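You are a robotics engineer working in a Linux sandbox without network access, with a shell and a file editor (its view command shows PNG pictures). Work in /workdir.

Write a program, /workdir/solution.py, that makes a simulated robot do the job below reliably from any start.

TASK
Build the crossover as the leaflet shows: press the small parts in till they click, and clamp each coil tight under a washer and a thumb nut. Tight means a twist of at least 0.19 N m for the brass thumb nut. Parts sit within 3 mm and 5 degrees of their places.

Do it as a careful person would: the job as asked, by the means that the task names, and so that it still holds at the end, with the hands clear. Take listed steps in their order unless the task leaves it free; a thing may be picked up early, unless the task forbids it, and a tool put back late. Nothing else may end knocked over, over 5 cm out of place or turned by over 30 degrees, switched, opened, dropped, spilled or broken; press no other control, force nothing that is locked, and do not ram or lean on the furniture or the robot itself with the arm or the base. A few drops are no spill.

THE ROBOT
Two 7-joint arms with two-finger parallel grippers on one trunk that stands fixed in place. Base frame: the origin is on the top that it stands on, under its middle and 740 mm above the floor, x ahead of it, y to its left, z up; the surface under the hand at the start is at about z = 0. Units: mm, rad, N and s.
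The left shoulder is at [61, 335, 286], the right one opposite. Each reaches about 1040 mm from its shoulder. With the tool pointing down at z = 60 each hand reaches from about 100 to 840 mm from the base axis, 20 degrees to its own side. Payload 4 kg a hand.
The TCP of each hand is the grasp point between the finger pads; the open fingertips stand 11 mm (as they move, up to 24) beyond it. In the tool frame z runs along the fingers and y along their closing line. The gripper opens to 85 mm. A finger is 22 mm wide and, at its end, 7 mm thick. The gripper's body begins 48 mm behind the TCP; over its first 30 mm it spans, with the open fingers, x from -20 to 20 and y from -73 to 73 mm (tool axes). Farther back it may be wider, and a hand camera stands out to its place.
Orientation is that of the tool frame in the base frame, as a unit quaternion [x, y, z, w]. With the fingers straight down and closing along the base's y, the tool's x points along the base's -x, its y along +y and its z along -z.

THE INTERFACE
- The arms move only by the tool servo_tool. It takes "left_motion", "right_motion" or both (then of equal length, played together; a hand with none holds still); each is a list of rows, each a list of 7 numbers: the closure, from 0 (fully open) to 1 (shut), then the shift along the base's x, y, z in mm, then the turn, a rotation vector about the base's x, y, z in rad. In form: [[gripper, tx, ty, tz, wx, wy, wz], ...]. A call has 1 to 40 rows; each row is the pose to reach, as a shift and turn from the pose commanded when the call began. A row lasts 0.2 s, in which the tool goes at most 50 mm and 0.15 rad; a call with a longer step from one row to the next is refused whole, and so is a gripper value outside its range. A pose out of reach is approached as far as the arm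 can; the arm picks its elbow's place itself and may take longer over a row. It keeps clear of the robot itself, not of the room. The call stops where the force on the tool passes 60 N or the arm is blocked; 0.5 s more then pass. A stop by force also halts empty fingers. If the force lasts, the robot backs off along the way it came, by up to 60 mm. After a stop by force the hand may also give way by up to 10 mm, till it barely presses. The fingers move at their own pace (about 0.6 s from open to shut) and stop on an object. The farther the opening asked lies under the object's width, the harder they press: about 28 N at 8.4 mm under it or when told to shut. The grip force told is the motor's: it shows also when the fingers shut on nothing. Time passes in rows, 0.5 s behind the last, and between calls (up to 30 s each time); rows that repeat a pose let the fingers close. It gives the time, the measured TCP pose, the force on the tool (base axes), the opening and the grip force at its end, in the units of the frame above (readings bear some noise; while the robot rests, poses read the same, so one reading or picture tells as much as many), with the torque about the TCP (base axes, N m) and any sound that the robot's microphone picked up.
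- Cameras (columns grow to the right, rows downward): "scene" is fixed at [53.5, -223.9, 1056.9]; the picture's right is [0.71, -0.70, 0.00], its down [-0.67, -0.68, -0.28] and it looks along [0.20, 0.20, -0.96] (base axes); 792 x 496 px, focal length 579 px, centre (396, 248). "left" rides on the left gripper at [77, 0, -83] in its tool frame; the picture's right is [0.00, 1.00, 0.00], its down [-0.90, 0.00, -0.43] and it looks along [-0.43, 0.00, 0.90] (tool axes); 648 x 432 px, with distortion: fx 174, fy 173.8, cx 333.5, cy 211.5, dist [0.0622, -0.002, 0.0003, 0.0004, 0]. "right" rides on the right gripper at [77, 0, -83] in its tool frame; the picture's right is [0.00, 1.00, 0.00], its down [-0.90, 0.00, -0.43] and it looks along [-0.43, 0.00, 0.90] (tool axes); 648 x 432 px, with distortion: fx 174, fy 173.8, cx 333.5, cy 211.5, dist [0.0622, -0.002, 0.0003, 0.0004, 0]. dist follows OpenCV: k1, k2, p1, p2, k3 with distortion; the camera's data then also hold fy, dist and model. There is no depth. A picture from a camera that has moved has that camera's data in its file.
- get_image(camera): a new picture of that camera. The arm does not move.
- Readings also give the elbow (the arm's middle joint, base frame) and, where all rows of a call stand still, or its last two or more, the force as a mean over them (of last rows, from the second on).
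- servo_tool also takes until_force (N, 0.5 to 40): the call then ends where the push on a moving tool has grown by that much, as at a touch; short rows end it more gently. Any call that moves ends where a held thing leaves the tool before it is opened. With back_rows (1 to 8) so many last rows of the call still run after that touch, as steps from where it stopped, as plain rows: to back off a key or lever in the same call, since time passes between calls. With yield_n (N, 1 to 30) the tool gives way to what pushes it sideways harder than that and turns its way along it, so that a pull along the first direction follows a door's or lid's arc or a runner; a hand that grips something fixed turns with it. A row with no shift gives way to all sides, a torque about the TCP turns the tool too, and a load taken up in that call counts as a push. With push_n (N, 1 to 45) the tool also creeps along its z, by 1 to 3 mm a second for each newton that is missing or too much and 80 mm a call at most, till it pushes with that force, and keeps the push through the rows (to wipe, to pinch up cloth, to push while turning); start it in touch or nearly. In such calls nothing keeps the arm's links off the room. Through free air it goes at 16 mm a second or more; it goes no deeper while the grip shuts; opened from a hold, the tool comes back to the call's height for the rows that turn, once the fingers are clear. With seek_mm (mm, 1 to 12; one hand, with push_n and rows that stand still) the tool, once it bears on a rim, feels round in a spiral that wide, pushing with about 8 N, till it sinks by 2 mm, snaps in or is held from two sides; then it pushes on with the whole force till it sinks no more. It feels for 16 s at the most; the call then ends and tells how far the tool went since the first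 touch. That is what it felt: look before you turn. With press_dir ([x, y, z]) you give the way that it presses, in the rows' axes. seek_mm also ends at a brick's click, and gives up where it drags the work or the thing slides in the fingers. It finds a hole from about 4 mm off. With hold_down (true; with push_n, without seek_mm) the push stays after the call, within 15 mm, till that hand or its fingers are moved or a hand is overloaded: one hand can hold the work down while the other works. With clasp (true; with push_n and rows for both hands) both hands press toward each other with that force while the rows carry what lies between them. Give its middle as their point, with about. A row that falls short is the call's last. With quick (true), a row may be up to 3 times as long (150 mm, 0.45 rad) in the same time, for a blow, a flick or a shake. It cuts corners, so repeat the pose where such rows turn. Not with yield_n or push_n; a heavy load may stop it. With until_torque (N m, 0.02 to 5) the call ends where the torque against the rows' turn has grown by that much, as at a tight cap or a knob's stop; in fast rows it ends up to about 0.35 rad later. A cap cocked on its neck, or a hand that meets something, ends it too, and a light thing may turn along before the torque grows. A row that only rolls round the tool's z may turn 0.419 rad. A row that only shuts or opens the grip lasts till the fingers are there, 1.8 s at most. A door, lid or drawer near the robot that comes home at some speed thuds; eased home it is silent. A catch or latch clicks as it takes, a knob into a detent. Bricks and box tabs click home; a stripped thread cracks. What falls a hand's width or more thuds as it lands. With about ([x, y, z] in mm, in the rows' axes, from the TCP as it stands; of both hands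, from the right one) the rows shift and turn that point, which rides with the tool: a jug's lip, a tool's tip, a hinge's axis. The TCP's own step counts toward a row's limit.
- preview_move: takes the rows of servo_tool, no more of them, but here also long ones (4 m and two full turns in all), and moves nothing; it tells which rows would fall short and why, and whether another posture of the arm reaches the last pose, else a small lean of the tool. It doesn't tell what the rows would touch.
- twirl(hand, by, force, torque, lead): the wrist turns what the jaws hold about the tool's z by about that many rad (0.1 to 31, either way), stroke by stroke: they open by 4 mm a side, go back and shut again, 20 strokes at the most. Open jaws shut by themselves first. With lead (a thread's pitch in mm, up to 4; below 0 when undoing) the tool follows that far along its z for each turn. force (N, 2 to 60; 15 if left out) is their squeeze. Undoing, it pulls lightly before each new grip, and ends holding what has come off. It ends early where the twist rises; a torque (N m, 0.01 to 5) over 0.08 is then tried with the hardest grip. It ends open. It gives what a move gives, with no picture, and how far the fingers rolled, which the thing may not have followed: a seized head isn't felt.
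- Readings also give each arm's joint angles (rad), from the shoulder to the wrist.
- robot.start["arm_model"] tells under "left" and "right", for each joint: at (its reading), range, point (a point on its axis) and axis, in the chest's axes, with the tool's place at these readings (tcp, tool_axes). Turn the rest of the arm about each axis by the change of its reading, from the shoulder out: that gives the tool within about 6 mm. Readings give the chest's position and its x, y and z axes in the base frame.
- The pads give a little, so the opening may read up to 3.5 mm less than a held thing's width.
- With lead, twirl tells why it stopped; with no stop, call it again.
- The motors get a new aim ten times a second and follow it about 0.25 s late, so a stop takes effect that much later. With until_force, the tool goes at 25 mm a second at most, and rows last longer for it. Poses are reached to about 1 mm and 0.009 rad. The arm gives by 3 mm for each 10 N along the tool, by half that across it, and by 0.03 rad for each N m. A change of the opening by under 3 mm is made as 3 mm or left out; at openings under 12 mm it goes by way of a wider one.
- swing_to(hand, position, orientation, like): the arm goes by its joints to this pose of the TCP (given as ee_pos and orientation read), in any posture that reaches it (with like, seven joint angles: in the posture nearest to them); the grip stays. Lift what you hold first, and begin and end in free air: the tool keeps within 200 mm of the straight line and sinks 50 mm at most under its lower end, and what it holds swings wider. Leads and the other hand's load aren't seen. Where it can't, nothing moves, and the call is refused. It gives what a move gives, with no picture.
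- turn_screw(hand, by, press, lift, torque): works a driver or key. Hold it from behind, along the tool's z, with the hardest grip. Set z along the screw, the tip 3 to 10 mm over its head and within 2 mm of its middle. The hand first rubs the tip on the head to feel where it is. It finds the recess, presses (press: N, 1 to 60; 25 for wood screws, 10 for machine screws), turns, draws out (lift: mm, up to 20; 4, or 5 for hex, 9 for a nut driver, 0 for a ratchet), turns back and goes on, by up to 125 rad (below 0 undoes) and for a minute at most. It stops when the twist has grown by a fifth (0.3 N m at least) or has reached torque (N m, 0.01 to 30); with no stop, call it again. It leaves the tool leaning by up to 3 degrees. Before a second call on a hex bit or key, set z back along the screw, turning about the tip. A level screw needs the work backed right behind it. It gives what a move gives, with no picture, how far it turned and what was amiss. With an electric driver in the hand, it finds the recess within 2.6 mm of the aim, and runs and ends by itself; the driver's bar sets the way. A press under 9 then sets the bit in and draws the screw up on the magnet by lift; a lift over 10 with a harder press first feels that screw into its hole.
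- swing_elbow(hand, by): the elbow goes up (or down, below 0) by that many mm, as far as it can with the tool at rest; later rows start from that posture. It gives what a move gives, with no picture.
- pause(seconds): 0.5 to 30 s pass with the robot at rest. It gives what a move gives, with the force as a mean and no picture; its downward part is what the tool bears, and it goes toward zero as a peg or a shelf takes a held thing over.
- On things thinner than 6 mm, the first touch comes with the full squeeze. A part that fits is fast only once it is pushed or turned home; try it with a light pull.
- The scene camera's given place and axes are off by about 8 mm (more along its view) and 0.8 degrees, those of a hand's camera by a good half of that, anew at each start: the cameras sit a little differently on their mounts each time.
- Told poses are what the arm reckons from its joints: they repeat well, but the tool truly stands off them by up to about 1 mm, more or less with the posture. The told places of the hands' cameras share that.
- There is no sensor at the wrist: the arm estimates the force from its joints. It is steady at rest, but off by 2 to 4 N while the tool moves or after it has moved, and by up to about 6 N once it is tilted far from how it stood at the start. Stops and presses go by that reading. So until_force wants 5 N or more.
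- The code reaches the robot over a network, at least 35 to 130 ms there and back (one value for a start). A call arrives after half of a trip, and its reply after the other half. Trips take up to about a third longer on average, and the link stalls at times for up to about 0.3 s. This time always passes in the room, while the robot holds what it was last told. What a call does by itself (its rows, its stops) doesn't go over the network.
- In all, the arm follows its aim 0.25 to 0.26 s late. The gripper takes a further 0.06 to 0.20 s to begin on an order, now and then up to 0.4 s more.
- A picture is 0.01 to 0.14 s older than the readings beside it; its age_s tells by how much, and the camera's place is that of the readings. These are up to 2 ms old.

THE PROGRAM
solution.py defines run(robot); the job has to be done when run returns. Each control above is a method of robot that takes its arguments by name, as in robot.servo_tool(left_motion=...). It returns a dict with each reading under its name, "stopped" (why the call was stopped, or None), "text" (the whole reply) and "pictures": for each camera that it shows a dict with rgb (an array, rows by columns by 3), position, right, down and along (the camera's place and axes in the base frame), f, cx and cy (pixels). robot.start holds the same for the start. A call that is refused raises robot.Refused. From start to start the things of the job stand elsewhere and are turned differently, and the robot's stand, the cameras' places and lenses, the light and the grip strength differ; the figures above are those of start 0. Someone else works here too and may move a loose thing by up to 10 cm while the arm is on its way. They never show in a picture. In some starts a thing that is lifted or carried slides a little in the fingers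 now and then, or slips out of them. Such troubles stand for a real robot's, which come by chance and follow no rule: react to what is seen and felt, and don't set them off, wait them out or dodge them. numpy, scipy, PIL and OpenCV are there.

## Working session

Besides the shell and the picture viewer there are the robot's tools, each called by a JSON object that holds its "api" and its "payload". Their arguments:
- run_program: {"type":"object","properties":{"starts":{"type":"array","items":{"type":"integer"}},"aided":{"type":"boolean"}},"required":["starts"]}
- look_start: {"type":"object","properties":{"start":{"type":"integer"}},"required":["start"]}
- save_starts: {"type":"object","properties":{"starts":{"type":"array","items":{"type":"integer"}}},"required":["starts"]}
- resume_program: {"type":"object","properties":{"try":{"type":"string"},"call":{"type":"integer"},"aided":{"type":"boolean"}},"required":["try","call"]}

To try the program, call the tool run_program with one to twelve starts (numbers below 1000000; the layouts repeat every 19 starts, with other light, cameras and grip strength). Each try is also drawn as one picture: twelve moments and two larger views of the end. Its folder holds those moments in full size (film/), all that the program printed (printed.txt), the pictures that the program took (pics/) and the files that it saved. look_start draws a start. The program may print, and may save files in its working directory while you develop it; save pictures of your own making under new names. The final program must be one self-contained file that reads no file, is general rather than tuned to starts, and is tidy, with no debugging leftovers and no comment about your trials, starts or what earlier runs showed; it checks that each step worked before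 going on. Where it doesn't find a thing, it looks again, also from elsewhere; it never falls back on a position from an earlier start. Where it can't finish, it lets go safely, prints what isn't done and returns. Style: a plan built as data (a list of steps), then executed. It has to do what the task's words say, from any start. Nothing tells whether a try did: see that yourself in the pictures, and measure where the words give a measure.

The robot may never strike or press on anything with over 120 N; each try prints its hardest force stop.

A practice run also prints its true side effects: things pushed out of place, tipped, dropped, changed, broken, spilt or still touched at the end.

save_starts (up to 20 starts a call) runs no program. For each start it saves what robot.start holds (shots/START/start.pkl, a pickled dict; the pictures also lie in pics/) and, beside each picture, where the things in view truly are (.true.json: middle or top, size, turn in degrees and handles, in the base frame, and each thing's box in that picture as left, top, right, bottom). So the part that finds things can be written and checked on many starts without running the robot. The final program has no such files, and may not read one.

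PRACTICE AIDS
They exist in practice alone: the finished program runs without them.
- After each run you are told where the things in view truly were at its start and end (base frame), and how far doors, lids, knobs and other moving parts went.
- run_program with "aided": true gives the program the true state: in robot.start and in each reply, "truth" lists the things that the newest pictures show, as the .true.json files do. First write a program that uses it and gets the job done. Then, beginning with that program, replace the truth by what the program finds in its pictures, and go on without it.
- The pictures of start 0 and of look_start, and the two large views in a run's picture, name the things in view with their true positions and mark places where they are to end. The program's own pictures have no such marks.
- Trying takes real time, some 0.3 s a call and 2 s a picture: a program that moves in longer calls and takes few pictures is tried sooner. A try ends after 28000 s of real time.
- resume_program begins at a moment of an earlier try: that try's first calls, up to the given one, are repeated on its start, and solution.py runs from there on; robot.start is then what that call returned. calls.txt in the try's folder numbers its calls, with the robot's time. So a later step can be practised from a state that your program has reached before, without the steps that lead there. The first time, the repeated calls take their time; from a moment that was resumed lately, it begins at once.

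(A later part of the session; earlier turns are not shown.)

```bash
cd /workdir && cat src/70_build*
```

```text
# ---------------------------------------------------------------- building

CLEAR, HIGH = 105, 335  # heights of a hand: over the work, and over everything on the bench
BERTHS = [(0.9, HIGH), (0.5, HIGH), (0.1, 520), (-0.2, 520)]  # where an idle hand waits: outward angle and height
UNSEEN_BENCH = box_solid(-2000, 2000, -2000, 2000, 280)
ATTEMPTS, TROUBLES, TWIRLS = 14, 6, 7  # the most for one step
# Calibration poses over the board, and the places that each hand surveys: for the left hand, in the board's frame.
BOARD_VIEWS = [(0, 35, 105, 0, 0), (0, 10, 95, 0, 0.35), (-15, 0, 100, 0.8, -0.3), (0, 0, 130, 1.2, 0),
               (20, 0, 100, 1.57, 0), (0, -25, 100, 2.6, -0.1)]
SURVEY_POINTS = [(-60, -230), (-260, -200), (-280, -10), (-290, 170), (-100, 50)]

# How each shape is felt into its fitting: the shifts to try along the hand's x and y, the pushes at each, how far
# over its seat they aim, and the height over its seat under which it can only be in.
Feel = namedtuple("Feel", "shifts forces aim within")
FEELS = {"tube": Feel([(0, 0), (1.4, 0), (-1.4, 0), (0, 1.3), (0, -1.3), (2.8, 0), (-2.8, 0)], (10, 10), 2, 7.3),
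         "block": Feel([(0, 0), (0, -1.5), (0, 1.5), (1.8, 0), (-1.8, 0)], (10, 20), -8, 4.5),
         "disc": Feel([(0, 0), (2, 0), (-2, 0), (0, 2), (0, -2)], (10, 10), -1, 7.3)}


class Builder:
    def __init__(self, robot):
        self.rig = Rig(robot)
        self.world = self.planner = None

    # ---- getting about

    def space(self, hand, opening):
        solids = self.world.solids(hand.part) if self.world else ROBOT_SOLIDS + [UNSEEN_BENCH]
        obstacles = Obstacles(solids + [BENCH_TOP], hand.other.chain.balls(hand.other.angles))
        return Space(hand, obstacles, opening, hand.part and hand.part.kind, hand.held)

    def travel(self, hand, goals, margin=10):
        """Goes to the first of these poses to which there is a free way; tells whether there was one."""
        space = self.space(hand, hand.opening)
        for goal in goals:
            route = space.gap(goal) > margin and space.route(hand.pose, hand.angles, goal)
            if route:
                hand.drive(route)
                return True
        return False

    def choose_berth(self, hand):
        space = Space(hand, Obstacles(self.world.solids()), FULL_OPENING)
        berths = [hand.chain.upright([-angle, 0, 0, 0, 0, 0, 0], radius, height)
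                  for (angle, height), radius in itertools.product(BERTHS, (400, 330, 270))]
        hand.berth = max(berths, key=lambda berth: min(space.posture_gap(berth), 30))

    def park(self, hand):
        if not hand.parked:
            goal = tool_pose(hand.chain.forward(hand.berth)[0])
            route = self.space(hand, hand.opening).route(hand.pose, hand.angles, goal, endings=[(goal, hand.berth, hand.berth)])
            if route is None:
                raise Trouble(f"the {hand.name} hand has no way out of the other's way")
            hand.drive(route)

    def look_over(self, hand, point, height=250, turn=0.0):
        """A picture from straight over a point; None if this hand can't get there."""
        self.park(hand.other)
        poses = []
        for up, yaw in itertools.product((0, 90), (0, 0.8, -0.8, 1.6, -1.6, 2.4, -2.4, np.pi)):
            pose = np.array([0, 0, 0, hand.pose[3] + turn + yaw, -0.1, 0])
            pose[:3] = np.r_[point[:2], height + up] - apply(tool_frame(pose), CAMERA_MOUNT[:3, 3])
            poses.append(pose)
        if not self.travel(hand, poses, margin=30):
            return None
        if hand.opening < FULL_OPENING - 5:
            hand.set_opening(FULL_OPENING)
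        return hand.look()

    # ---- finding things

    def find_bench(self):
        """Looks for the board from high up; till the room is known, the hands only go straight inward."""
        for hand in self.rig.hands:
            hand.aim_opening(FULL_OPENING)
            hand.go(at_height(hand.pose, HIGH))
        views = []
        for x, y, tilt in ((330, 150, -0.1), (360, 130, -0.4), (350, 260, -0.3)):
            for hand in sorted(self.rig.hands, key=lambda hand: hand.side * hand.pose[1]):
                space = self.space(hand, hand.opening)
                for yaw in (0, 0.4, -0.4, 0.8, -0.8):
                    pose = np.array([x, y * hand.side, HIGH, yaw * hand.side, tilt, 0])
                    angles = space.follow(hand.angles, hand.pose, pose, 10)
                    if angles is not None and space.arm_gap(angles) > 10:
                        hand.go(pose)
                        break
                views.append((hand, hand.look()))
            board = find_board([view for _, view in views])
            if board is not None:
                self.world = World(board)
                self.planner = Planner(self.rig, self.world)
                for hand in self.rig.hands:
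                    self.choose_berth(hand)
                return views
        raise Trouble("the board is nowhere to be seen")

    def calibrate_hand(self, hand):
        self.park(hand.other)
        board, views = self.world.board, []
        for up in (0, 25, 50):
            for x, y, z, yaw, tilt in BOARD_VIEWS:
                pose = np.r_[apply(board, (x * hand.side, y, z + up)), heading(board[:3, 1]) + yaw * hand.side, tilt, 0]
                if self.travel(hand, [pose, raised(pose, 40)]):
                    views.append(hand.look())
            fit = calibrate(views, board) if len(views) >= 4 else None
            if fit:
                hand.mount, hand.board = fit
                return views
        raise Trouble(f"the {hand.name} camera doesn't make out the board's print")

    def survey(self, hand, height=250, turn=0.0):
        views = [self.look_over(hand, apply(self.world.board, (x * hand.side, y, 0)), height, turn)
                 for x, y in SURVEY_POINTS]
        return [view for view in views if view]

    def measure_bench(self):
        """Finds the board, calibrates both cameras on it, and finds the leaflet."""
        overviews = self.find_bench()
        views = []
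        for hand in self.rig.hands:
            own = self.calibrate_hand(hand)
            hand.bench = bench_colour(own, hand.board)
            for view in own + [view for taker, view in overviews if taker is hand]:
                view.mount, view.bench = hand.mount, hand.bench
                views.append(view)
        self.world = self.planner.world = World(self.rig.hands[0].board)
        leaflet = find_leaflet(self.world, views)
        if leaflet is not None:
            self.world.leaflet, self.world.leaflet_half = leaflet, LEAFLET_HALF + 6

    def find_parts(self):
        left, right = self.rig.hands
        update_parts(self.world, self.survey(right) + self.survey(left))
        if self.world.missing():
            update_parts(self.world, self.survey(left, 200, 0.8) + self.survey(right, 200, -0.8))

    def search_near(self, point):
        """Looks round a point from two sides and takes in what lies there now."""
        for hand in self.planner.hands_for(point):
            views = [self.look_over(hand, point, 230), self.look_over(hand, point + (45, 0, 0), 210, 1.2 * hand.side)]
            if any(views):
                update_parts(self.world, [view for view in views if view])
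                return

    def search(self, kind):
        """Makes sure of where the parts of a kind are: looks where one was last, then all over the bench."""
        for part in self.world.loose(kind):
            if part.doubted and part in self.world.parts:
                self.search_near(part.middle)
        self.world.parts = [part for part in self.world.parts if part.kind != kind or not part.doubted]
        for (height, turn), hand in itertools.product(((220, 0.8), (300, -0.8)), self.rig.hands):
            if kind in self.world.missing():
                update_parts(self.world, self.survey(hand, height, turn * hand.side))
        if not self.world.loose(kind):
            raise Trouble(f"no {kind.name} is to be seen")

    # ---- taking and laying down

    def pick(self, move):
        """Takes the part; tells False if it no longer lies as the move was planned."""
        hand, part, grasp = move.hand, move.part, move.grasp
        self.park(hand.other)
        hand.drive(move.route, grasp.opening)
        update_parts(self.world, [hand.look()])
        if part.doubted or part not in self.world.parts:
            return False
        pose = facing_like(tool_pose(part.place @ inverse(grasp.held)), grasp.pose)
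        obstacles = self.planner.obstacles(hand, part, more=())
        if (np.abs((pose - grasp.pose) / (8, 8, 3, 0.15, 0.1, 0.1)).max() > 1
                or grasp_gap(hand, obstacles, pose, grasp.width, grasp.opening) < 0.5):
            return False
        part.doubted = True
        hand.go(raised(pose, HOVER - 8))
        if hand.feel_to(pose) and hand.feel_to(pose) and hand.pose[2] > pose[2] + 2:
            raise Trouble(f"the fingers met something on the way down to the {part.kind.name}")
        if not hand.grips(grasp.width):
            hand.set_opening(grasp.opening)
            raise Trouble(f"the fingers didn't get the {part.kind.name} squarely")
        hand.part, hand.held = part, centred(inverse(hand.tool) @ part.place, grasp.held)
        hand.origin = hand.tool @ hand.held
        hand.rise()
        return True

    def carry(self, hand, goals, hover, fitting=""):
        """Brings the held part over one of the goals and tells which; None if none can be had."""
        found = self.planner.delivery(hand, hand.part, hand.held, hand.opening, hand.pose, hand.angles,
                                      goals, hover, fitting)
        if found is None:
            return None
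        hand.drive(found[1])
        return found[0]

    def let_go(self, hand):
        part = hand.give_up_part()
        hand.set_opening(hand.opening + 9)
        return part

    def lay_down(self, hand, *preferred):
        """Lays the held part on the bench, or else back as it was found."""
        for place in (*preferred, *self.planner.free_places(hand.part.kind, hand.pose, hand.part), hand.origin):
            goal = self.carry(hand, tool_poses_at(place, hand.part.kind, hand.held, RESTING_TILTS), HOVER)
            if goal is not None:
                hand.feel_to(raised(goal, -0.5), force=8)
                part = self.let_go(hand)
                part.place, part.doubted = place, False
                hand.rise()
                return
        raise Failure(f"there is no room to lay the {hand.part.kind.name} down")

    # ---- the leaflet's actions; each begins with the part in the hand

    def over_seat(self, hand, step):
        """Holds the part over its seat and checks how it sits in the fingers; gives the tool's pose at the seat."""
        hover = seat_hover(step)
        goal = self.carry(hand, seat_poses(step, hand.board, hand.held), hover, step.fitting)
        if goal is None:
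            raise Trouble(f"there is no way to bring the {step.kind.name} to {step.fitting}")
        seat = tool_frame(goal) @ hand.held
        hand.held = measure_carried(hand.look(), step.kind, hand.held)
        goal = tool_pose(seat @ inverse(hand.held))
        hand.go(raised(goal, hover - 3))
        return goal

    def feel_in(self, hand, step):
        """Lowers the part into its fitting, a little aside if it bears on a rim; gives the tool's pose at the seat."""
        seat, feel = self.over_seat(hand, step), FEELS[step.kind.shape]
        self.rig.clicked = False
        for shift in feel.shifts:
            goal = np.r_[apply(level_frame(*seat[:3], seat[3]), (*shift, 0)), seat[3:]]
            if any(shift):
                hand.go(at_height(goal, hand.pose[2] + 2.5))
            for force in feel.forces:
                if self.rig.clicked or not hand.feel_to(raised(goal, feel.aim), force, step=2.5):
                    break
                goal[:2] = hand.pose[:2]
                if hand.pose[2] < goal[2] + feel.aim + 2.5:
                    break
            height = hand.pose[2] - goal[2]
            if self.rig.clicked or -4 < height < feel.within:
                return goal
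            if height < 0:
                break
        raise Trouble(f"the {step.kind.name} doesn't find its way in")

    def fingertips_click(self, hand, top):
        """Presses on a point with the shut fingertips; tells whether the part under them clicked."""
        pose = np.r_[top + UP * fingertip(0), hand.pose[3], 0, 0]
        hand.aim_opening(0)
        hand.go(raised(pose, 24))
        hand.go(raised(pose, 11))
        for force in (24, 36):
            hand.feel_to(raised(pose, -0.5 * force - 2), force, step=1.5)
            if self.rig.clicked:
                return True
        hand.go(raised(pose, 24))
        return self.rig.clicked

    def press_in(self, hand, step):
        """Sets the part in its clip or socket and presses on its top till it clicks; else takes it back."""
        goal = self.feel_in(hand, step)
        grip, width = hand.pose, hand.opening
        part = self.let_go(hand)
        if self.rig.clicked:
            return
        hand.rise(step.kind.size[2] + 14)
        if self.fingertips_click(hand, apply(tool_frame(goal) @ hand.held, UP * step.kind.size[2] / 2)):
            return
        hand.aim_opening(width + 9)
        hand.go(raised(grip, HOVER))
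        hand.feel_to(grip)
        if hand.grips(width):
            hand.part = part
        else:
            hand.set_opening(width + 9)
        raise Trouble(f"the {step.kind.name} doesn't click in")

    def slide_on(self, hand, step):
        self.feel_in(hand, step)
        self.let_go(hand)

    def is_tight(self, hand):
        """Twists on with the hardest grip. On a tight nut the pads ride over its facets, which spreads them."""
        if not hand.grips(NUT.size[0]):
            return False
        openings = [hand.opening]
        for _ in range(9):
            hand.servo([tool_pose(hand.aim) - (0, 0, 0, 0.06, 0, 0)] * 2)
            openings.append(hand.opening)
        hand.set_opening(NUT.size[0] + 10)
        return np.ptp(openings) > 0.6

    def screw_on(self, hand, step):
        """Sets the nut on its stud and twirls it down till it is tight."""
        lowest = self.feel_in(hand, step)[2]
        (x, y, _), z = self.let_go(hand).middle, hand.pose[2]
        for _ in range(TWIRLS):
            hand.go(np.array([x, y, max(z, lowest), hand.pose[3], 0, 0]))
            reply = hand.call("twirl", hand=hand.name, by=31, force=15, torque=NUT_TORQUE, lead=THREAD_PITCH)
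            hand.aim_opening(NUT.size[0] + 10)
            z -= THREAD_PITCH * abs(reply.get("fingers rolled", 0)) / (2 * np.pi)
            if hand.opening < NUT.size[0] - 4:
                raise Trouble("the thumb nut has come off its stud")
            if reply["stopped"] and z < lowest + 3 and self.is_tight(hand):
                return
        raise Failure("the thumb nut doesn't come tight")

    # ---- a whole step

    def choose_move(self, step):
        self.search(step.kind)
        move = self.planner.choose(step)
        if move is None:
            for part in self.world.loose(step.kind):
                part.doubted = True
            raise Trouble(f"there is no safe way to take the {step.kind.name}")
        return move

    def make_move(self, step, move):
        """One pick and place: to the step's seat, or to a place from where the part is better to take."""
        hand, part = move.hand, move.part
        if not self.pick(move):
            return
        if move.rest is not None:
            self.lay_down(hand, move.rest)
            return
        getattr(self, step.action)(hand, step)
        part.place, part.fitting, part.doubted = hand.board @ frame(step.seat), step.fitting, False

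    def free_hands(self):
        """Lifts the hands off the work and lays down what they still hold."""
        for hand in self.rig.hands:
            if hand.pose[2] < CLEAR - 10:
                hand.rise(CLEAR - hand.pose[2])
            if hand.part:
                self.lay_down(hand)

    def do(self, step):
        troubles, self.planner.failed = 0, []
        for _ in range(ATTEMPTS):
            move = None
            try:
                self.free_hands()
                move = self.choose_move(step)
                self.make_move(step, move)
            except Trouble as trouble:
                print(f"{step.fitting}: {trouble}")
                troubles += 1
                self.planner.failed += [move] if move else []
            if any((part.kind, part.fitting) == (step.kind, step.fitting) for part in self.world.parts):
                return
            if troubles == TROUBLES:
                break
        raise Failure(f"the {step.kind.name} could not be fitted")

    def stand_clear(self):
        """Puts down whatever is still held and takes both hands away."""
        for action in (self.free_hands, self.put_down_here, *[functools.partial(self.park, h) for h in self.rig.hands]):
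            try:
                action()
            except Failure as failure:
                print(failure)

    def put_down_here(self):
        for hand in self.rig.hands:
            if hand.part:
                hand.feel_to(at_height(hand.pose, 0), force=8)
                self.let_go(hand)
                hand.rise()


def run(robot):
    builder, todo = Builder(robot), list(PLAN)
    try:
        builder.measure_bench()
        builder.find_parts()
        while todo:
            builder.do(todo[0])
            todo.pop(0)
    except Failure as failure:
        print(f"Stopped: {failure}")
    if builder.world:
        builder.stand_clear()
    for step in todo:
        print(f"Not done: {step.kind.name} at {step.fitting}")
    if not todo:
        print("The crossover is built.")
```

```bash
cd /workdir && cat xtruth.py xlog.py xspy.py xdrop.py xres.py mkres.py; cat tr.py t34.py t39.py
```

```text
KINDS={'blue cap':BLUE,'yellow cap':YELLOW,'red cap':RED,'fuse':FUSE,'resistor':RESISTOR,'plug':PLUG,'large copper':LARGE_COIL,'small copper':SMALL_COIL,'clamp washer':WASHER,'thumb nut':NUT}
def kind_of(o): return next((k for n,k in KINDS.items() if n in o['name']),None)
def truth_part(o):
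    k=kind_of(o); c=np.array(o['centre']); y=np.radians(o['yaw'])
    if k.shape=='block':
        P=level_frame(*c,y)@frame((0,0,0),spin((1,0,0),np.radians(o['tilt'])))@frame((0,0,4))
        if abs(o['tilt']-90)<3: P[2,3]=round((c[2]-k.size[1]/2)/12)*12+k.size[1]/2
    else:
        P=level_frame(*c,y); h=k.size[2]/2; z=round((c[2]-h)/12)*12+h
        if abs(z-c[2])<.8: P[2,3]=z
        elif k.shape=='tube' and c[2]-h<11: P=P@frame((0,0,0),spin((0,1,0),-np.radians(o['tilt'])))
    return Part(k,P)

# ---- logging of every view, for offline work
import pickle, sys, time as _time
np.set_printoptions(suppress=True, linewidth=200, precision=2)
LOG = dict(views=[], notes=[])
_look = Hand.look
def _logged_look(self):
    reply = self.rig.robot.get_image(camera=self.name)
    v = View(reply["pictures"][self.name], self.tool[:3, 3], self.opening, self.mount, self.bench)
    v.truth = reply.get("truth"); v.index = len(LOG['views']) + 1
    d = {k: x for k, x in vars(v).items() if k != 'rgb'}
    b = BUILDER[0]
    d.update(hand=self.name, caller=sys._getframe(1).f_code.co_name, part=self.part and self.part.kind.name, held=self.held, time=self.rig.readings['time'],
             board=self.board, step=STEP[0], parts=b.world and [(p.kind.name, p.place.copy(), p.fitting) for p in b.world.parts],
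             other=self.other.angles, angles=self.angles)
    LOG['views'].append(d)
    return v
Hand.look = _logged_look
BUILDER, STEP = [None], [None]
_init = Builder.__init__
def _init2(self, robot):
    _init(self, robot); BUILDER[0] = self
Builder.__init__ = _init2
_do = Builder.do
def _do2(self, step):
    STEP[0] = PLAN.index(step); print(f"-- {STEP[0]} {step.kind.name} t={self.rig.readings['time']:.0f} view {len(LOG['views'])} call {_N[0]}", file=_TR, flush=True); _do(self, step)
Builder.do = _do2
_pick = Builder.pick
def _pick2(self, move):
    print(f"   pick {move.hand.name} at {move.part.middle.round(0)} yaw/tilt {move.grasp.pose[3:5]} w {move.grasp.width} rank {move.grasp.rank:.1f} rest {None if move.rest is None else move.rest[:2, 3].round(0)}", file=_TR, flush=True)
    return _pick(self, move)
Builder.pick = _pick2
_run = run
def run(robot):
    t0 = _time.time()
    try:
        _run(robot)
    finally:
        b = BUILDER[0]
        LOG['cal'] = {h.name: (h.mount, h.board) for h in b.rig.hands}; LOG['bench'] = {h.name: h.bench for h in b.rig.hands}
        LOG['leaflet'] = b.world and b.world.leaflet
        LOG['start'] = {k: v for k, v in robot.start.items() if k != 'pictures'}
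        pickle.dump(LOG, open('log.pkl', 'wb'))
        print('real', round(_time.time() - t0), 's; sim', b.rig.readings['time'])
_TR = open('trace.txt', 'w'); _N = [0]
_call = Rig.call
def _call2(self, control, **a):
    _N[0] += 1; _t = _time.time()
    try: r = _call(self, control, **a)
    except Trouble as e:
        print(_N[0], control, 'REFUSED', e, file=_TR, flush=True); raise
    h = next(x for x in self.hands if a.get('hand') == x.name or f'{x.name}_motion' in a)
    f = sys._getframe(1); chain = []
    while f and len(chain) < 6: chain.append(f.f_code.co_name); f = f.f_back
    rows = a.get(f'{h.name}_motion')
    print(_N[0], f"{r['time']:.1f}", f'[{_time.time() - _t:.1f}]', h.name[0], '<'.join(c for c in chain if c[0] not in '_<' and c not in ('call', 'servo')), rows and (len(rows), np.array(rows[-1])), {k: v for k, v in a.items() if k in ('until_force', 'push_n', 'seek_mm', 'until_torque')} or '',
          '->', h.pose, 'j7', round(h.angles[6], 1), 'w', h.opening, 'F', h.reading('contact_force'), 'Tz', h.reading('wrist_torque')[2], r['stopped'] or '', r.get('heard') or '',
          {k: v for k, v in r.items() if k not in KNOWN and 'mean' not in k and 'allow' not in k} or '', file=_TR, flush=True)
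    return r
KNOWN = {f'{h}_{k}' for h in ('left', 'right') for k in ('ee_pos', 'orientation', 'contact_force', 'wrist_torque', 'grip_width', 'grasp_force', 'joint angles', 'elbow')} | {'time', 'stopped', 'text', 'pictures', 'truth', 'chest position', 'chest axes', 'heard'}
Rig.call = _call2
_look2 = Hand.look
def _logged_look2(self):
    _N[0] += 1; v = _look2(self); LOG['views'][-1].update(call=_N[0], caller=sys._getframe(1).f_code.co_name); return v
Hand.look = _logged_look2

def _tinit2(self, *a):
    Exception.__init__(self, *a); print('TROUBLE', *a, file=_TR, flush=True)
Trouble.__init__ = _tinit2

# ---- spies: what perception concluded, beside the truth where it is given
import resource as _res
def _truths(view): return view.truth['things'] if isinstance(view.truth, dict) else view.truth or []
def _off(view, kind, place):
    c = apply(place, [0, 0, -4 if kind.pitch else 0])
    o = min([o for o in _truths(view) if kind_of(o) == kind], key=lambda o: np.linalg.norm(o['centre'] - c), default=None)
    return o and f"true{np.round(view.tool[:3, :3].T @ (o['centre'] - c), 1)} tilt {o['tilt']}"
def _note(*a): print('   ', *a, file=_TR, flush=True)
_mc, _up, _fi, _fc = measure_carried, update_parts, Builder.feel_in, Builder.over_seat
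def _delta(a, b): return np.round(b[:3, 3] - a[:3, 3], 1)
def measure_carried(view, kind, held):
    r = _mc(view, kind, held); _note('CARRIED', kind.name, _delta(held, r), _off(view, kind, view.tool @ r)); return r
def _over(self, hand, step):
    g = _fc(self, hand, step); _note('GOAL', step.kind.name, g.round(2).tolist()); return g
Builder.over_seat = _over
def update_parts(world, views):
    before = {id(p): (p, p.place.copy()) for p in world.parts}; t = _time.process_time(); _up(world, views)
    ch = [f"{'?' * p.doubted}{p.kind.name}{' new' + str(p.middle.round(0)) if id(p) not in before else ''}" for p in world.parts
          if p.doubted or id(p) not in before or np.linalg.norm(p.middle - before[id(p)][1][:3, 3]) > 3]
    _note('UPDATE', len(views), f'{_time.process_time() - t:.1f}s', f'{_res.getrusage(0).ru_maxrss >> 10}MB', ch if before else '', dict((k.name, n) for k, n in world.missing().items()) or '')

# ---- stress: each part is let fall once over the board
_over2, _dropped, _do3 = Builder.over_seat, set(), Builder.do
def _over3(self, hand, step):
    if step not in _dropped:
        _dropped.add(step); rng = np.random.default_rng(int(abs(hand.board[0, 3] * 1000)) + PLAN.index(step))
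        for _ in range(20):
            at = apply(hand.board, (rng.uniform(-115, 115), rng.uniform(-80, 80), 0)); goals = seat_poses(step, hand.board, hand.held)
            goals = [np.r_[g[:2] + at[:2] - apply(hand.board, step.seat)[:2], g[2] - step.seat[2] + 82, g[3] + rng.uniform(-.8, .8), g[4] + rng.uniform(-.3, .1), rng.uniform(-.15, .15)] for g in goals]
            if self.travel(hand, goals, 5):
                _note('DROP', step.kind.name, apply(inverse(hand.board), (hand.tool @ hand.held)[:3, 3]).round())
                hand.set_opening(min(85, hand.opening + 20)); hand.set_opening(0)
    return _over2(self, hand, step)
Builder.over_seat = _over3
def _do4(self, step):
    try: _do3(self, step)
    except Failure as f: print('FAILED', step.kind.name, step.fitting, f); _note('FAILED', step.kind.name)
Builder.do = _do4
PLAN_ALL = PLAN
Builder.screw_on = Builder.slide_on

def resume_builder(robot, log):
    robot.start.setdefault('arm_model', log['arm_model'])
    b = Builder(robot)
    for h in b.rig.hands: (h.mount, h.board), h.bench = log['cal'][h.name], log['bench'][h.name]
    b.world = World(b.rig.hands[0].board); b.planner = Planner(b.rig, b.world)
    for h in b.rig.hands: b.choose_berth(h)
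    b.world.leaflet, b.world.leaflet_half = log['leaflet'], LEAFLET_HALF + 6
    kinds = {s.kind.name: s.kind for s in PLAN}
    for name, place, fitting in log['parts']:
        p = Part(kinds[name], place); p.fitting = fitting; b.world.parts.append(p)
    if log['part']:
        h = next(h for h in b.rig.hands if h.name == log['hand']); h.held = log['held']; h.closure = 1.0
        h.part = min(b.world.loose(kinds[log['part']]), key=lambda p: np.linalg.norm(p.middle - log['taken'])); h.origin = h.part.place
    STEP[0] = log['step']
    return b
def _run(robot):
    b = resume_builder(robot, STATE)
    first = STATE['step']; hand = next((h for h in b.rig.hands if h.part), None)
    if hand:
        step, part = PLAN[first], hand.part
        try:
            getattr(b, step.action)(hand, step); part.place, part.fitting, part.doubted = hand.board @ frame(step.seat), step.fitting, False; first += 1
        except Trouble as t: print('Trouble', t)
    try:
        for step in PLAN[first:STATE['until']]: b.do(step)
    except Failure as t: print('Stopped', t)
    b.stand_clear()
"""mkres.py RUN CALL [UNTIL]: writes xstate.py, the state of a run at its first picture from that call on"""
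import pickle,sys,base64
L=pickle.load(open(f'runs/{sys.argv[1]}/log.pkl','rb')); call=int(sys.argv[2])
V=L['views']; i=next((i for i,v in enumerate(V) if v.get('call',0)>=call),len(V)-1); v=V[i]
d=dict(arm_model=L['start']['arm_model'],cal=L['cal'],bench=L['bench'],leaflet=L['leaflet'],parts=v['parts'],step=v['step'],call=call,until=int(sys.argv[3]) if len(sys.argv)>3 else 99,
       part=v['part'] if v['call']==call else None,hand=v['hand'],held=v['held'],taken=V[i-1]['tool'][:3,3])
print('from view at call',v.get('call'),'step',v['step'],v['caller'],d['part'])
open('xstate.py','w').write(f"\nimport pickle,base64\nSTATE = pickle.loads(base64.b64decode({base64.b64encode(pickle.dumps(d))!r}))\n_N[0] = STATE['call']\n")
import sys,re
"""tr.py RUN [from to] [-a]: the trace without the travelling"""
a=[x for x in sys.argv[1:] if x!='-a']; lo,hi=(int(a[1]),int(a[2])) if len(a)>1 else (0,9999); n=0
for l in open(f'runs/{a[0]}/trace.txt'):
    m=re.match(r'(\d+) ',l)
    if m: n=int(m[1])
    if not lo<=n<=hi: continue
    if m and '-a' not in sys.argv and re.search(r'<drive|<survey|find_bench',l) and 'REFUSED' not in l and not re.search(r'Tz \S+ \w',l): continue
    l=re.sub(r'\(\d+, array\(.*?\)\)|None|<try_step|<do\b|<run|\[\d+\.\d\] |\'until_force\': |Tz \S+','',l); l=re.sub(r' +',' ',l); l=re.sub(r'stopped in row (\d+) \(\w+ hand\): the force on the tool changed.*?(snap|click|thud|$)',r'TOUCH \2',l)
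    print(l.rstrip()[:210])
from dev import *
class R:
    class Refused(Exception): pass
def builder(run, poses, vi=-1):
    L,vs=load(run); v=vs[vi]; r=R(); r.start=dict(L['start']); b=Builder(r)
    for h in b.rig.hands: (h.mount,h.board)=L['cal'][h.name]
    b.world=world_of(L); b.planner=Planner(b.rig,b.world)
    for h in b.rig.hands: b.choose_berth(h)
    for n,p,f in v.parts:
        q=Part(KIND[n],p); q.fitting=f; b.world.parts.append(q)
    def put(h,q,w):
        T=h.chain.forward(q)[0]; d=b.rig.readings
        d[h.name+'_ee_pos']=T[:3,3]; d[h.name+'_orientation']=Rotation.from_matrix(T[:3,:3]).as_quat(); d[h.name+'_joint angles']=q; d[h.name+'_grip_width']=w
    h=next(h for h in b.rig.hands if h.name==v.hand); put(h.other,v.other,85); q=v.angles; p0=tool_pose(h.chain.forward(q)[0])
    for p in between([p0]+[facing_like(np.array(p,float),p0) for p in poses[0]]): q=h.chain.reach(q,tool_frame(p)); assert q is not None,p
    put(h,q,poses[1]); return b,h
if __name__=='__main__':
    b,h=builder('025_start31',([[300.6,-349.5,94.6,2.58,-1.04,0],[237.9,-378.3,141.7,2.21,-0.81,0.17]],0))
    sp=b.space(h,0); print(h.angles,h.chain.low,h.chain.high,h.berth,h.other.angles,h.other.berth); print('gap',sp.posture_gap(h.angles),sp.gap(h.pose),sp.posture_gap(h.berth))
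    for r in sp.aloft(h.pose): print(r,sp.follow(h.angles,h.pose,r,4))
    for w in sp.ways(h.angles,h.berth): print([sp.can_swing(*l) for l in zip([h.angles]+w,w)],[round(sp.posture_gap(x)) for x in w])
    b,h=builder('025_start33',([[206,-17,58.5,2.1,-0.92,0]],56))
    sp=b.space(h,56); print(h.angles,h.berth,h.other.angles,h.other.berth); print('gap',sp.posture_gap(h.angles),sp.gap(h.pose),sp.posture_gap(h.berth))
    for r in sp.aloft(h.pose): print(r,sp.follow(h.angles,h.pose,r,4))
    for w in sp.ways(h.angles,h.berth): print([sp.can_swing(*l) for l in zip([h.angles]+w,w)],[round(sp.posture_gap(x)) for x in w])
import pickle,sys,time
from core import *
np.set_printoptions(suppress=True,linewidth=160,precision=2)
def restore(f):
    rd,w,step,hs=pickle.load(open(f,'rb'))
    class R: start=rd
    b=Builder(R); b.world=w; b.planner=Planner(b.rig,w)
    for h,d in zip(b.rig.hands,hs): h.__dict__.update(d)
    return b,step
if __name__=='__main__':
  for f in sys.argv[1:]:
    b,step=restore(f); w=b.world; P=b.planner
    print(f,'board',w.board[:2,3],heading(w.board[:3,0]),'leaflet',w.leaflet[:2,3])
    for part in w.loose(step.kind):
        print(part.kind.name,part.middle,'near:',[(q.kind.name,(q.middle-part.middle).round()) for q in w.parts if q is not part and np.linalg.norm(q.middle-part.middle)<90], 'furn',round(Obstacles(w.furniture()).clearance(with_radius(part.middle[None],0))))
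        for h in b.rig.hands:
            G=P.grasps(h,part,part,lambda x:True); print(' ',h.name,'in reach',sum(in_reach(h,p) for p,_,_ in grasp_poses(part)),'grasps',len(G))
            for g in G[:8]:
                sp=Space(h,P.obstacles(h,part,more=(part.solid(),BENCH_TOP)),g.opening); hv=raised(g.pose,HOVER)
                print('    ',g.pose,round(g.rank,1),'endings',len(sp.endings(hv,lambda e:sp.follow(e,hv,g.pose,-np.inf))),[(a.round(2),round(sp.arm_gap(a))) for a in h.chain.postures(g.pose)],'route',bool(P.approach(h,part,part,g)))
```

```bash
cd /workdir && cat dev.py; cat ed.py; ls runs/030_start45 | head -20; du -sh runs; df -h . | tail -1
```

```text
import pickle,cv2,numpy as np,json,glob,sys,os
import core
from core import *
np.set_printoptions(suppress=True,linewidth=180,precision=2)
exec(open('/workdir/xtruth.py').read())
KIND={s.kind.name:s.kind for s in PLAN}
def load(run):
    L=pickle.load(open(f'/workdir/runs/{run}/log.pkl','rb'))
    files=[f for f in sorted(glob.glob(f'/workdir/runs/{run}/pics/*.png'),key=lambda f:int(os.path.basename(f).split('_')[0])) if not os.path.basename(f).startswith('000')]
    files=files[len(files)-len(L['views']):]
    vs=[]
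    for d,f in zip(L['views'],files):
        assert d['hand'] in f,(d['hand'],f)
        v=View.__new__(View); v.__dict__.update(d); v.file=f; v.rgb=np.ascontiguousarray(cv2.imread(f)[...,::-1]); v.mount=L['cal'][d['hand']][0]; v.board=L['cal'][d['hand']][1]; vs.append(v)
    for h in ('left','right'):
        b=bench_colour([v for v in vs if v.hand==h and v.caller=='calibrate_hand'] or [v for v in vs if v.hand==h],L['cal'][h][1])
        for v in vs:
            if v.hand==h: v.bench=b
    return L,vs
def bgr(v): return np.ascontiguousarray(v.rgb[...,::-1].clip(0,255).astype(np.uint8))
def sheet(ims,cols,out='v/a.png'):
    H=max(i.shape[0] for i in ims);W=max(i.shape[1] for i in ims)
    ims=[cv2.copyMakeBorder(i,0,H-i.shape[0],0,W-i.shape[1],0) for i in ims]
    while len(ims)%cols: ims.append(np.zeros_like(ims[0]))
    cv2.imwrite(out,np.vstack([np.hstack(ims[i:i+cols]) for i in range(0,len(ims),cols)]))
def crop(v,point,half=50,sc=3,marks=(),text=''):
    c=v.project(np.array(point,float)); M=np.array([[-sc,0,sc*(c[0]+half)],[0,-sc,sc*(c[1]+half)]])
    im=cv2.warpAffine(bgr(v),M,(2*half*sc,2*half*sc),flags=cv2.INTER_CUBIC)
    for pts,col in marks:
        for p in (pts if np.shape(pts)[-1]==2 else v.project(pts)).reshape(-1,2): cv2.circle(im,tuple(int(round(x*16)) for x in M@np.r_[p,1]),12,col,-1,cv2.LINE_AA,4)
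    for k,t in enumerate(text.split('\n')): cv2.putText(im,t,(2,12+13*k),0,.42,(0,255,255),1)
    return im
def ray(v,px):
    K=np.array([[v.focal[0],0,v.centre[0]],[0,v.focal[1],v.centre[1]],[0,0,1]])
    u=cv2.undistortPointsIter(np.array([[px]],float),K,v.dist,None,None,(3,50,1e-9))[0,0]
    d=(v.tool@v.mount)[:3,:3]@np.r_[u,1]; return d/np.linalg.norm(d)
def tri(vs,pxs):
    A=np.zeros((3,3));b=np.zeros(3)
    for v,p in zip(vs,pxs):
        d=ray(v,p);M=np.eye(3)-np.outer(d,d);A+=M;b+=M@v.eye
    x=np.linalg.solve(A,b); return x,[np.round(v.project(x)-p,1).tolist() for v,p in zip(vs,pxs)]
RUNS=sorted([os.path.basename(p) for p in glob.glob('/workdir/runs/02[23]_start*') if p[-11:]!='022_start12'],key=lambda r:int(r.split('start')[1]))
def truths(v): return v.truth['things'] if isinstance(v.truth,dict) else v.truth or []
def true_parts(vs):
    out=[]
    for v in vs:
        for o in truths(v):
            if kind_of(o):
                p=truth_part(o)
                if all(np.linalg.norm(q.middle-p.middle)>6 for q in out): out.append(p)
    return out
def world_of(L):
    w=World(L['cal']['left'][1]); w.leaflet,w.leaflet_half=L['leaflet'],LEAFLET_HALF+3; return w
COLS=[(120,120,120),(0,0,255),(0,170,0),(255,0,0),(0,160,255),(200,0,200),(160,160,0),(0,0,0)]
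def scatter(sets,xr,yr,label='',size=600):
    im=np.full((size,size,3),255,np.uint8); f=lambda x,y:(int((x-xr[0])/(xr[1]-xr[0])*size),int((yr[1]-y)/(yr[1]-yr[0])*size))
    st=lambda r:0.1 if r[1]-r[0]<1.6 else 0.5
    for x in np.arange(np.ceil(xr[0]/st(xr))*st(xr),xr[1],st(xr)): cv2.line(im,f(x,yr[0]),f(x,yr[1]),(225,)*3); cv2.putText(im,f'{x:.1f}',(f(x,0)[0]-10,size-4),0,.4,0)
    for y in np.arange(np.ceil(yr[0]/st(yr))*st(yr),yr[1],st(yr)): cv2.line(im,f(xr[0],y),f(xr[1],y),(225,)*3); cv2.putText(im,f'{y:.1f}',(2,f(0,y)[1]+4),0,.4,0)
    for i,(k,x,y) in enumerate(sets):
        for a,b in zip(x,y): cv2.circle(im,f(a,b),1,COLS[i],-1)
    for i,(k,x,y) in enumerate(sets): cv2.putText(im,k,(size-130,16+14*i),0,.45,COLS[i])
    cv2.putText(im,label,(40,14),0,.5,0); return im
def sub(f, a, b, n=1):
    s=open(f).read(); assert s.count(a)==n,(f,a,s.count(a)); open(f,'w').write(s.replace(a,b))
def between(f,a,b,new):
    s=open(f).read(); i=s.index(a); j=s.index(b,i) if b else len(s); open(f,'w').write(s[:i]+new+s[j:])
J,G,A,V,H,W,P,PL,B=['src/%s.py'%n for n in '10_job 20_geom 30_arm 40_vision 50_hand 55_world 57_parts 60_plan 70_build'.split()]
calls.txt
film
film.png
log.pkl
pics
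printed.txt
solution.py
trace.txt
2.8G	runs
/dev/vda        252G  4.6G   77G   6% /
```

```bash
cd /workdir && python3 tr.py 030_start45 255 300 -a | cut -c1-220; cat runs/030_start45/printed.txt | uniq -c | head -30
```

```text
255 540.8 l set_opening<feel_in<press_in -> [344.1 5.6 93.4 2.67 0.63 0. ] j7 -0.2 w 0.0 F [-0.1, 1.3, -0.9]
TROUBLE the resistor slipped out of the fingers
256 541.6 l rise<free_hands -> [344.2 5.4 104.7 2.67 0.63 0. ] j7 -0.2 w 0.0 F [0.2, 2.0, -1.8]
257 545.2 l swing<drive<travel<look_over<search_near -> [268.7 43.8 139.8 2.66 -0.1 0. ] j7 -0.6 w 0.0 F [1.1, -0.3, 1.2]
258 546.8 l set_opening<look_over<search_near<search -> [268.8 43.7 139.7 2.66 -0.1 0. ] j7 -0.6 w 84.8 F [1.1, -0.3, 1.2]
260 551.2 l swing<drive<travel<look_over<search_near -> [323.4 -31.9 120.1 -2.42 -0.1 -0. ] j7 -1.8 w 84.8 F [-0.4, 0.1, 0.0]
 UPDATE 2 3.8s 192MB ['resistor new[338. 3. 20.]']
 pick left at [338. 3. 20.] yaw/tilt [-3.1 -0.8] w 48 rank 1.1 rest [379. 220.]
262 582.4 l set_opening<drive<pick -> [323.4 -31.8 120.1 -2.42 -0.1 0. ] j7 -1.8 w 58.0 F [-0.2, 0.2, -0.1]
263 586.2 l swing<drive<pick<make_move -> [ 249.6 -190.2 87.8 -2.83 -0.02 0.51] j7 -0.9 w 58.0 F [-0.1, -0.8, 1.9]
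264 590.4 l swing<drive<pick<make_move -> [328.6 2.8 93.3 -3.1 -0.8 0.02] j7 0.3 w 58.0 F [3.1, -2.3, 2.4]
265 591.1 l go<drive<pick -> [328.6 2.4 80.2 -3.1 -0.8 0.02] j7 0.3 w 58.0 F [2.3, -1.9, 3.9]
 UPDATE 1 3.3s 192MB []
267 595.3 l go<pick<make_move -> [328.7 2.4 72.5 -3.11 -0.8 0.01] j7 0.2 w 58.0 F [2.2, -1.2, 3.6]
268 597.2 l feel_to<pick {10} -> [328.5 2.9 44. -3.11 -0.8 0.01] j7 0.1 w 58.0 F [2.7, -1.7, 4.2]
269 598.7 l set_opening<grips<pick -> [328.5 2.9 44.4 -3.11 -0.8 0.01] j7 0.1 w 48.1 F [2.5, -1.5, 4.3]
270 600.0 l rise<pick<make_move -> [328.5 3.4 79.9 -3.11 -0.8 0.02] j7 0.2 w 48.1 F [2.1, -1.6, 1.8]
271 601.0 l go<drive<carry<lay_down -> [328.2 2.9 104.7 -3.11 -0.8 0.02] j7 0.4 w 48.1 F [1.4, -1.3, 0.9]
272 603.4 l swing<drive<carry<lay_down<make_move -> [365.7 213. 99. -2.62 -1.07 -0. ] j7 -0.2 w 48.1 F [3.1, -2.8, -0.1]
273 604.4 l go<drive<carry<lay_down -> [365.5 212.4 63.3 -2.62 -1.07 -0. ] j7 -0.3 w 48.1 F [3.0, -0.9, 3.2]
274 607.0 l feel_to<lay_down<make_move {8} -> [365.5 213.1 27. -2.62 -1.07 0. ] j7 -0.4 w 48.1 F [1.8, -1.4, 4.4]
275 607.9 l set_opening<let_go<lay_down<make_move -> [365.5 213. 26.9 -2.61 -1.07 0. ] j7 -0.4 w 57.7 F [2.4, -1.2, 2.5]
276 609.3 l rise<lay_down<make_move -> [365.3 212.9 63.1 -2.61 -1.07 0. ] j7 -0.3 w 57.7 F [3.1, -2.0, 0.2]
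277 610.6 l rise<free_hands -> [364.9 213.7 104.5 -2.61 -1.07 0. ] j7 -0.2 w 57.7 F [2.5, -1.2, 0.4]
 pick right at [379. 220. 6.] yaw/tilt [-4.19 0. ] w 13 rank 5.0 rest [379. 220.]
TROUBLE the left hand has no way out of the other's way
 pick right at [379. 220. 6.] yaw/tilt [-2.62 0. ] w 48 rank 4.9 rest [379. 220.]
TROUBLE the left hand has no way out of the other's way
 pick right at [379. 220. 6.] yaw/tilt [0.52 0. ] w 48 rank 4.8 rest [379. 220.]
TROUBLE the left hand has no way out of the other's way
 pick right at [379. 220. 6.] yaw/tilt [-1.05 0. ] w 13 rank 4.7 rest [379. 220.]
TROUBLE the left hand has no way out of the other's way
 pick right at [379. 220. 6.] yaw/tilt [-4.19 -0.3 ] w 13 rank 4.7 rest [379. 220.]
TROUBLE the left hand has no way out of the other's way
 FAILED resistor
-- 4 resistor t=611 view 46 call 277
 pick right at [379. 220. 6.] yaw/tilt [-4.19 0. ] w 13 rank 5.0 rest [379. 220.]
TROUBLE the left hand has no way out of the other's way
 pick right at [379. 220. 6.] yaw/tilt [-2.62 0. ] w 48 rank 4.9 rest [379. 220.]
TROUBLE the left hand has no way out of the other's way
 pick right at [379. 220. 6.] yaw/tilt [0.52 0. ] w 48 rank 4.8 rest [379. 220.]
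TROUBLE the left hand has no way out of the other's way
 pick right at [379. 220. 6.] yaw/tilt [-1.05 0. ] w 13 rank 4.7 rest [379. 220.]
TROUBLE the left hand has no way out of the other's way
 pick right at [379. 220. 6.] yaw/tilt [-4.19 -0.3 ] w 13 rank 4.7 rest [379. 220.]
TROUBLE the left hand has no way out of the other's way
 pick right at [379. 220. 6.] yaw/tilt [-4.19 0.3 ] w 13 rank 4.7 rest [379. 220.]
TROUBLE the left hand has no way out of the other's way
 FAILED resistor
-- 5 fuse t=611 view 46 call 277
 pick right at [ 374. -144. 6.] yaw/tilt [1.1 0. ] w 12 rank 4.9 rest
TROUBLE the left hand has no way out of the other's way
 pick right at [ 374. -144. 6.] yaw/tilt [-2.04 0. ] w 12 rank 4.8 rest
TROUBLE the left hand has no way out of the other's way
 pick right at [ 374. -144. 6.] yaw/tilt [1.1 0. ] w 12 rank 3.4 rest
TROUBLE the left hand has no way out of the other's way
 pick right at [ 374. -144. 6.] yaw/tilt [-2.04 0. ] w 12 rank 3.3 rest
TROUBLE the left hand has no way out of the other's way
 pick right at [ 374. -144. 6.] yaw/tilt [1.1 0. ] w 12 rank 1.9 rest
TROUBLE the left hand has no way out of the other's way
 pick right at [ 374. -144. 6.] yaw/tilt [-2.04 0. ] w 12 rank 1.8 rest
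TROUBLE the left hand has no way out of the other's way
 FAILED fuse
-- 6 terminal plug t=611 view 46 call 277
 pick right at [ 606. -229. 8.] yaw/tilt [0.77 0.3 ] w 27 rank 4.6 rest [219. -60.]
TROUBLE the left hand has no way out of the other's way
 pick right at [ 606. -229. 8.] yaw/tilt [0.77 0.6 ] w 27 rank 4.3 rest [219. -60.]
TROUBLE the left hand has no way out of the other's way
 pick right at [ 606. -229. 8.] yaw/tilt [-2.38 -0.6 ] w 27 rank 4.2 rest [219. -60.]
TROUBLE the left hand has no way out of the other's way
 pick right at [ 606. -229. 8.] yaw/tilt [0.77 0.75] w 27 rank 4.1 rest [219. -60.]
TROUBLE the left hand has no way out of the other's way
 pick right at [ 606. -229. 8.] yaw/tilt [-2.38 -0.8 ] w 27 rank 4.0 rest [219. -60.]
TROUBLE the left hand has no way out of the other's way
 pick right at [ 606. -229. 8.] yaw/tilt [-2.38 -0.92] w 27 rank 3.9 rest [219. -60.]
TROUBLE the left hand has no way out of the other's way
 FAILED terminal plug
-- 7 terminal plug t=611 view 46 call 277
 pick right at [ 606. -229. 8.] yaw/tilt [0.77 0.3 ] w 27 rank 4.6 rest [219. -60.]
TROUBLE the left hand has no way out of the other's way
 pick right at [ 606. -229. 8.] yaw/tilt [0.77 0.6 ] w 27 rank 4.3 rest [219. -60.]
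TROUBLE the left hand has no way out of the other's way
 pick right at [ 606. -229. 8.] yaw/tilt [-2.38 -0.6 ] w 27 rank 4.2 rest [219. -60.]
TROUBLE the left hand has no way out of the other's way
 pick right at [ 606. -229. 8.] yaw/tilt [0.77 0.75] w 27 rank 4.1 rest [219. -60.]
TROUBLE the left hand has no way out of the other's way
 pick right at [ 606. -229. 8.] yaw/tilt [-2.38 -0.8 ] w 27 rank 4.0 rest [219. -60.]
TROUBLE the left hand has no way out of the other's way
 pick right at [ 606. -229. 8.] yaw/tilt [-2.38 -0.92] w 27 rank 3.9 rest [219. -60.]
TROUBLE the left hand has no way out of the other's way
 FAILED terminal plug
-- 8 large coil t=611 view 46 call 277
 pick right at [250. 63. 13.] yaw/tilt [-3.93 0. ] w 54 rank 5.0 rest
TROUBLE the left hand has no way out of the other's way
 pick right at [250. 63. 13.] yaw/tilt [-4.32 0. ] w 54 rank 5.0 rest
TROUBLE the left hand has no way out of the other's way
 pick right at [250. 63. 13.] yaw/tilt [-3.53 0. ] w 54 rank 4.9 rest
TROUBLE the left hand has no way out of the other's way
 pick right at [250. 63. 13.] yaw/tilt [-4.71 0. ] w 54 rank 4.9 rest
TROUBLE the left hand has no way out of the other's way
 pick right at [250. 63. 13.] yaw/tilt [-3.14 0. ] w 54 rank 4.9 rest
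TROUBLE the left hand has no way out of the other's way
 pick right at [250. 63. 13.] yaw/tilt [-2.75 0. ] w 54 rank 4.9 rest
TROUBLE the left hand has no way out of the other's way
 FAILED large coil
-- 9 small coil t=611 view 46 call 277
 pick right at [308. 201. 10.] yaw/tilt [-3.93 0. ] w 42 rank 5.0 rest
TROUBLE the left hand has no way out of the other's way
 pick right at [308. 201. 10.] yaw/tilt [-4.32 0. ] w 42 rank 5.0 rest
TROUBLE the left hand has no way out of the other's way
 pick right at [308. 201. 10.] yaw/tilt [-3.53 0. ] w 42 rank 4.9 rest
TROUBLE the left hand has no way out of the other's way
 pick right at [308. 201. 10.] yaw/tilt [-4.71 0. ] w 42 rank 4.9 rest
TROUBLE the left hand has no way out of the other's way
 pick right at [308. 201. 10.] yaw/tilt [-3.14 0. ] w 42 rank 4.9 rest
TROUBLE the left hand has no way out of the other's way
 pick right at [308. 201. 10.] yaw/tilt [-2.75 0. ] w 42 rank 4.9 rest
TROUBLE the left hand has no way out of the other's way
 FAILED small coil
-- 10 washer t=611 view 46 call 277
 pick right at [304. 385. 4.] yaw/tilt [-4.32 0.3 ] w 28 rank 4.7 rest [299. 340.]
TROUBLE the left hand has no way out of the other's way
 pick right at [304. 385. 4.] yaw/tilt [-4.71 0.3 ] w 28 rank 4.6 rest [299. 340.]
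TROUBLE the left hand has no way out of the other's way
 pick right at [304. 385. 4.] yaw/tilt [-2.75 -0.3 ] w 28 rank 4.6 rest [299. 340.]
TROUBLE the left hand has no way out of the other's way
 pick right at [304. 385. 4.] yaw/tilt [0.79 0.3 ] w 28 rank 4.6 rest [299. 340.]
TROUBLE the left hand has no way out of the other's way
 pick right at [304. 385. 4.] yaw/tilt [-2.36 -0.3 ] w 28 rank 4.5 rest [299. 340.]
TROUBLE the left hand has no way out of the other's way
 pick right at [304. 385. 4.] yaw/tilt [0.39 0.3 ] w 28 rank 4.5 rest [299. 340.]
TROUBLE the left hand has no way out of the other's way
 FAILED washer
-- 11 washer t=611 view 46 call 277
 pick right at [304. 385. 4.] yaw/tilt [-4.32 0.3 ] w 28 rank 4.7 rest [299. 340.]
TROUBLE the left hand has no way out of the other's way
 pick right at [304. 385. 4.] yaw/tilt [-4.71 0.3 ] w 28 rank 4.6 rest [299. 340.]
TROUBLE the left hand has no way out of the other's way
 pick right at [304. 385. 4.] yaw/tilt [-2.75 -0.3 ] w 28 rank 4.6 rest [299. 340.]
TROUBLE the left hand has no way out of the other's way
 pick right at [304. 385. 4.] yaw/tilt [0.79 0.3 ] w 28 rank 4.6 rest [299. 340.]
TROUBLE the left hand has no way out of the other's way
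 pick right at [304. 385. 4.] yaw/tilt [-2.36 -0.3 ] w 28 rank 4.5 rest [299. 340.]
TROUBLE the left hand has no way out of the other's way
 pick right at [304. 385. 4.] yaw/tilt [0.39 0.3 ] w 28 rank 4.5 rest [299. 340.]
TROUBLE the left hand has no way out of the other's way
 FAILED washer
-- 12 thumb nut t=611 view 46 call 277
 pick right at [447. 215. 8.] yaw/tilt [-3.93 0. ] w 26 rank 5.0 rest
TROUBLE the left hand has no way out of the other's way
 pick right at [447. 215. 8.] yaw/tilt [-4.32 0. ] w 26 rank 5.0 rest
TROUBLE the left hand has no way out of the other's way
 pick right at [447. 215. 8.] yaw/tilt [-3.53 0. ] w 26 rank 4.9 rest
TROUBLE the left hand has no way out of the other's way
 pick right at [447. 215. 8.] yaw/tilt [-4.71 0. ] w 26 rank 4.9 rest
TROUBLE the left hand has no way out of the other's way
 pick right at [447. 215. 8.] yaw/tilt [-3.14 0. ] w 26 rank 4.9 rest
TROUBLE the left hand has no way out of the other's way
 pick right at [447. 215. 8.] yaw/tilt [1.18 0. ] w 26 rank 4.9 rest
TROUBLE the left hand has no way out of the other's way
 FAILED thumb nut
-- 13 thumb nut t=611 view 46 call 277
 pick right at [447. 215. 8.] yaw/tilt [-3.93 0. ] w 26 rank 5.0 rest
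TROUBLE the left hand has no way out of the other's way
 pick right at [447. 215. 8.] yaw/tilt [-4.32 0. ] w 26 rank 5.0 rest
TROUBLE the left hand has no way out of the other's way
 pick right at [447. 215. 8.] yaw/tilt [-3.53 0. ] w 26 rank 4.9 rest
TROUBLE the left hand has no way out of the other's way
 pick right at [447. 215. 8.] yaw/tilt [-4.71 0. ] w 26 rank 4.9 rest
TROUBLE the left hand has no way out of the other's way
 pick right at [447. 215. 8.] yaw/tilt [-3.14 0. ] w 26 rank 4.9 rest
TROUBLE the left hand has no way out of the other's way
 pick right at [447. 215. 8.] yaw/tilt [1.18 0. ] w 26 rank 4.9 rest
TROUBLE the left hand has no way out of the other's way
 FAILED thumb nut
TROUBLE the left hand has no way out of the other's way
      1 3.3 uF: the blue capacitor slipped out of the fingers
      1 6.8 uF: the yellow capacitor slipped out of the fingers
      1 15 uF: the red capacitor slipped out of the fingers
      1 R1: the resistor slipped out of the fingers
      5 R1: the left hand has no way out of the other's way
      1 FAILED resistor R1 the resistor could not be fitted
      6 R2: the left hand has no way out of the other's way
      1 FAILED resistor R2 the resistor could not be fitted
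      6 2 A: the left hand has no way out of the other's way
      1 FAILED fuse 2 A the fuse could not be fitted
      6 IN: the left hand has no way out of the other's way
      1 FAILED terminal plug IN the terminal plug could not be fitted
      6 OUT: the left hand has no way out of the other's way
      1 FAILED terminal plug OUT the terminal plug could not be fitted
      6 left stud: the left hand has no way out of the other's way
      1 FAILED large coil left stud the large coil could not be fitted
      6 right stud: the left hand has no way out of the other's way
      1 FAILED small coil right stud the small coil could not be fitted
      6 left stud: the left hand has no way out of the other's way
      1 FAILED washer left stud the washer could not be fitted
      6 right stud: the left hand has no way out of the other's way
      1 FAILED washer right stud the washer could not be fitted
      6 left stud: the left hand has no way out of the other's way
      1 FAILED thumb nut left stud the thumb nut could not be fitted
      6 right stud: the left hand has no way out of the other's way
      1 FAILED thumb nut right stud the thumb nut could not be fitted
      1 the left hand has no way out of the other's way
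      1 The crossover is built.
      1 real 1270 s; sim 610.6
```

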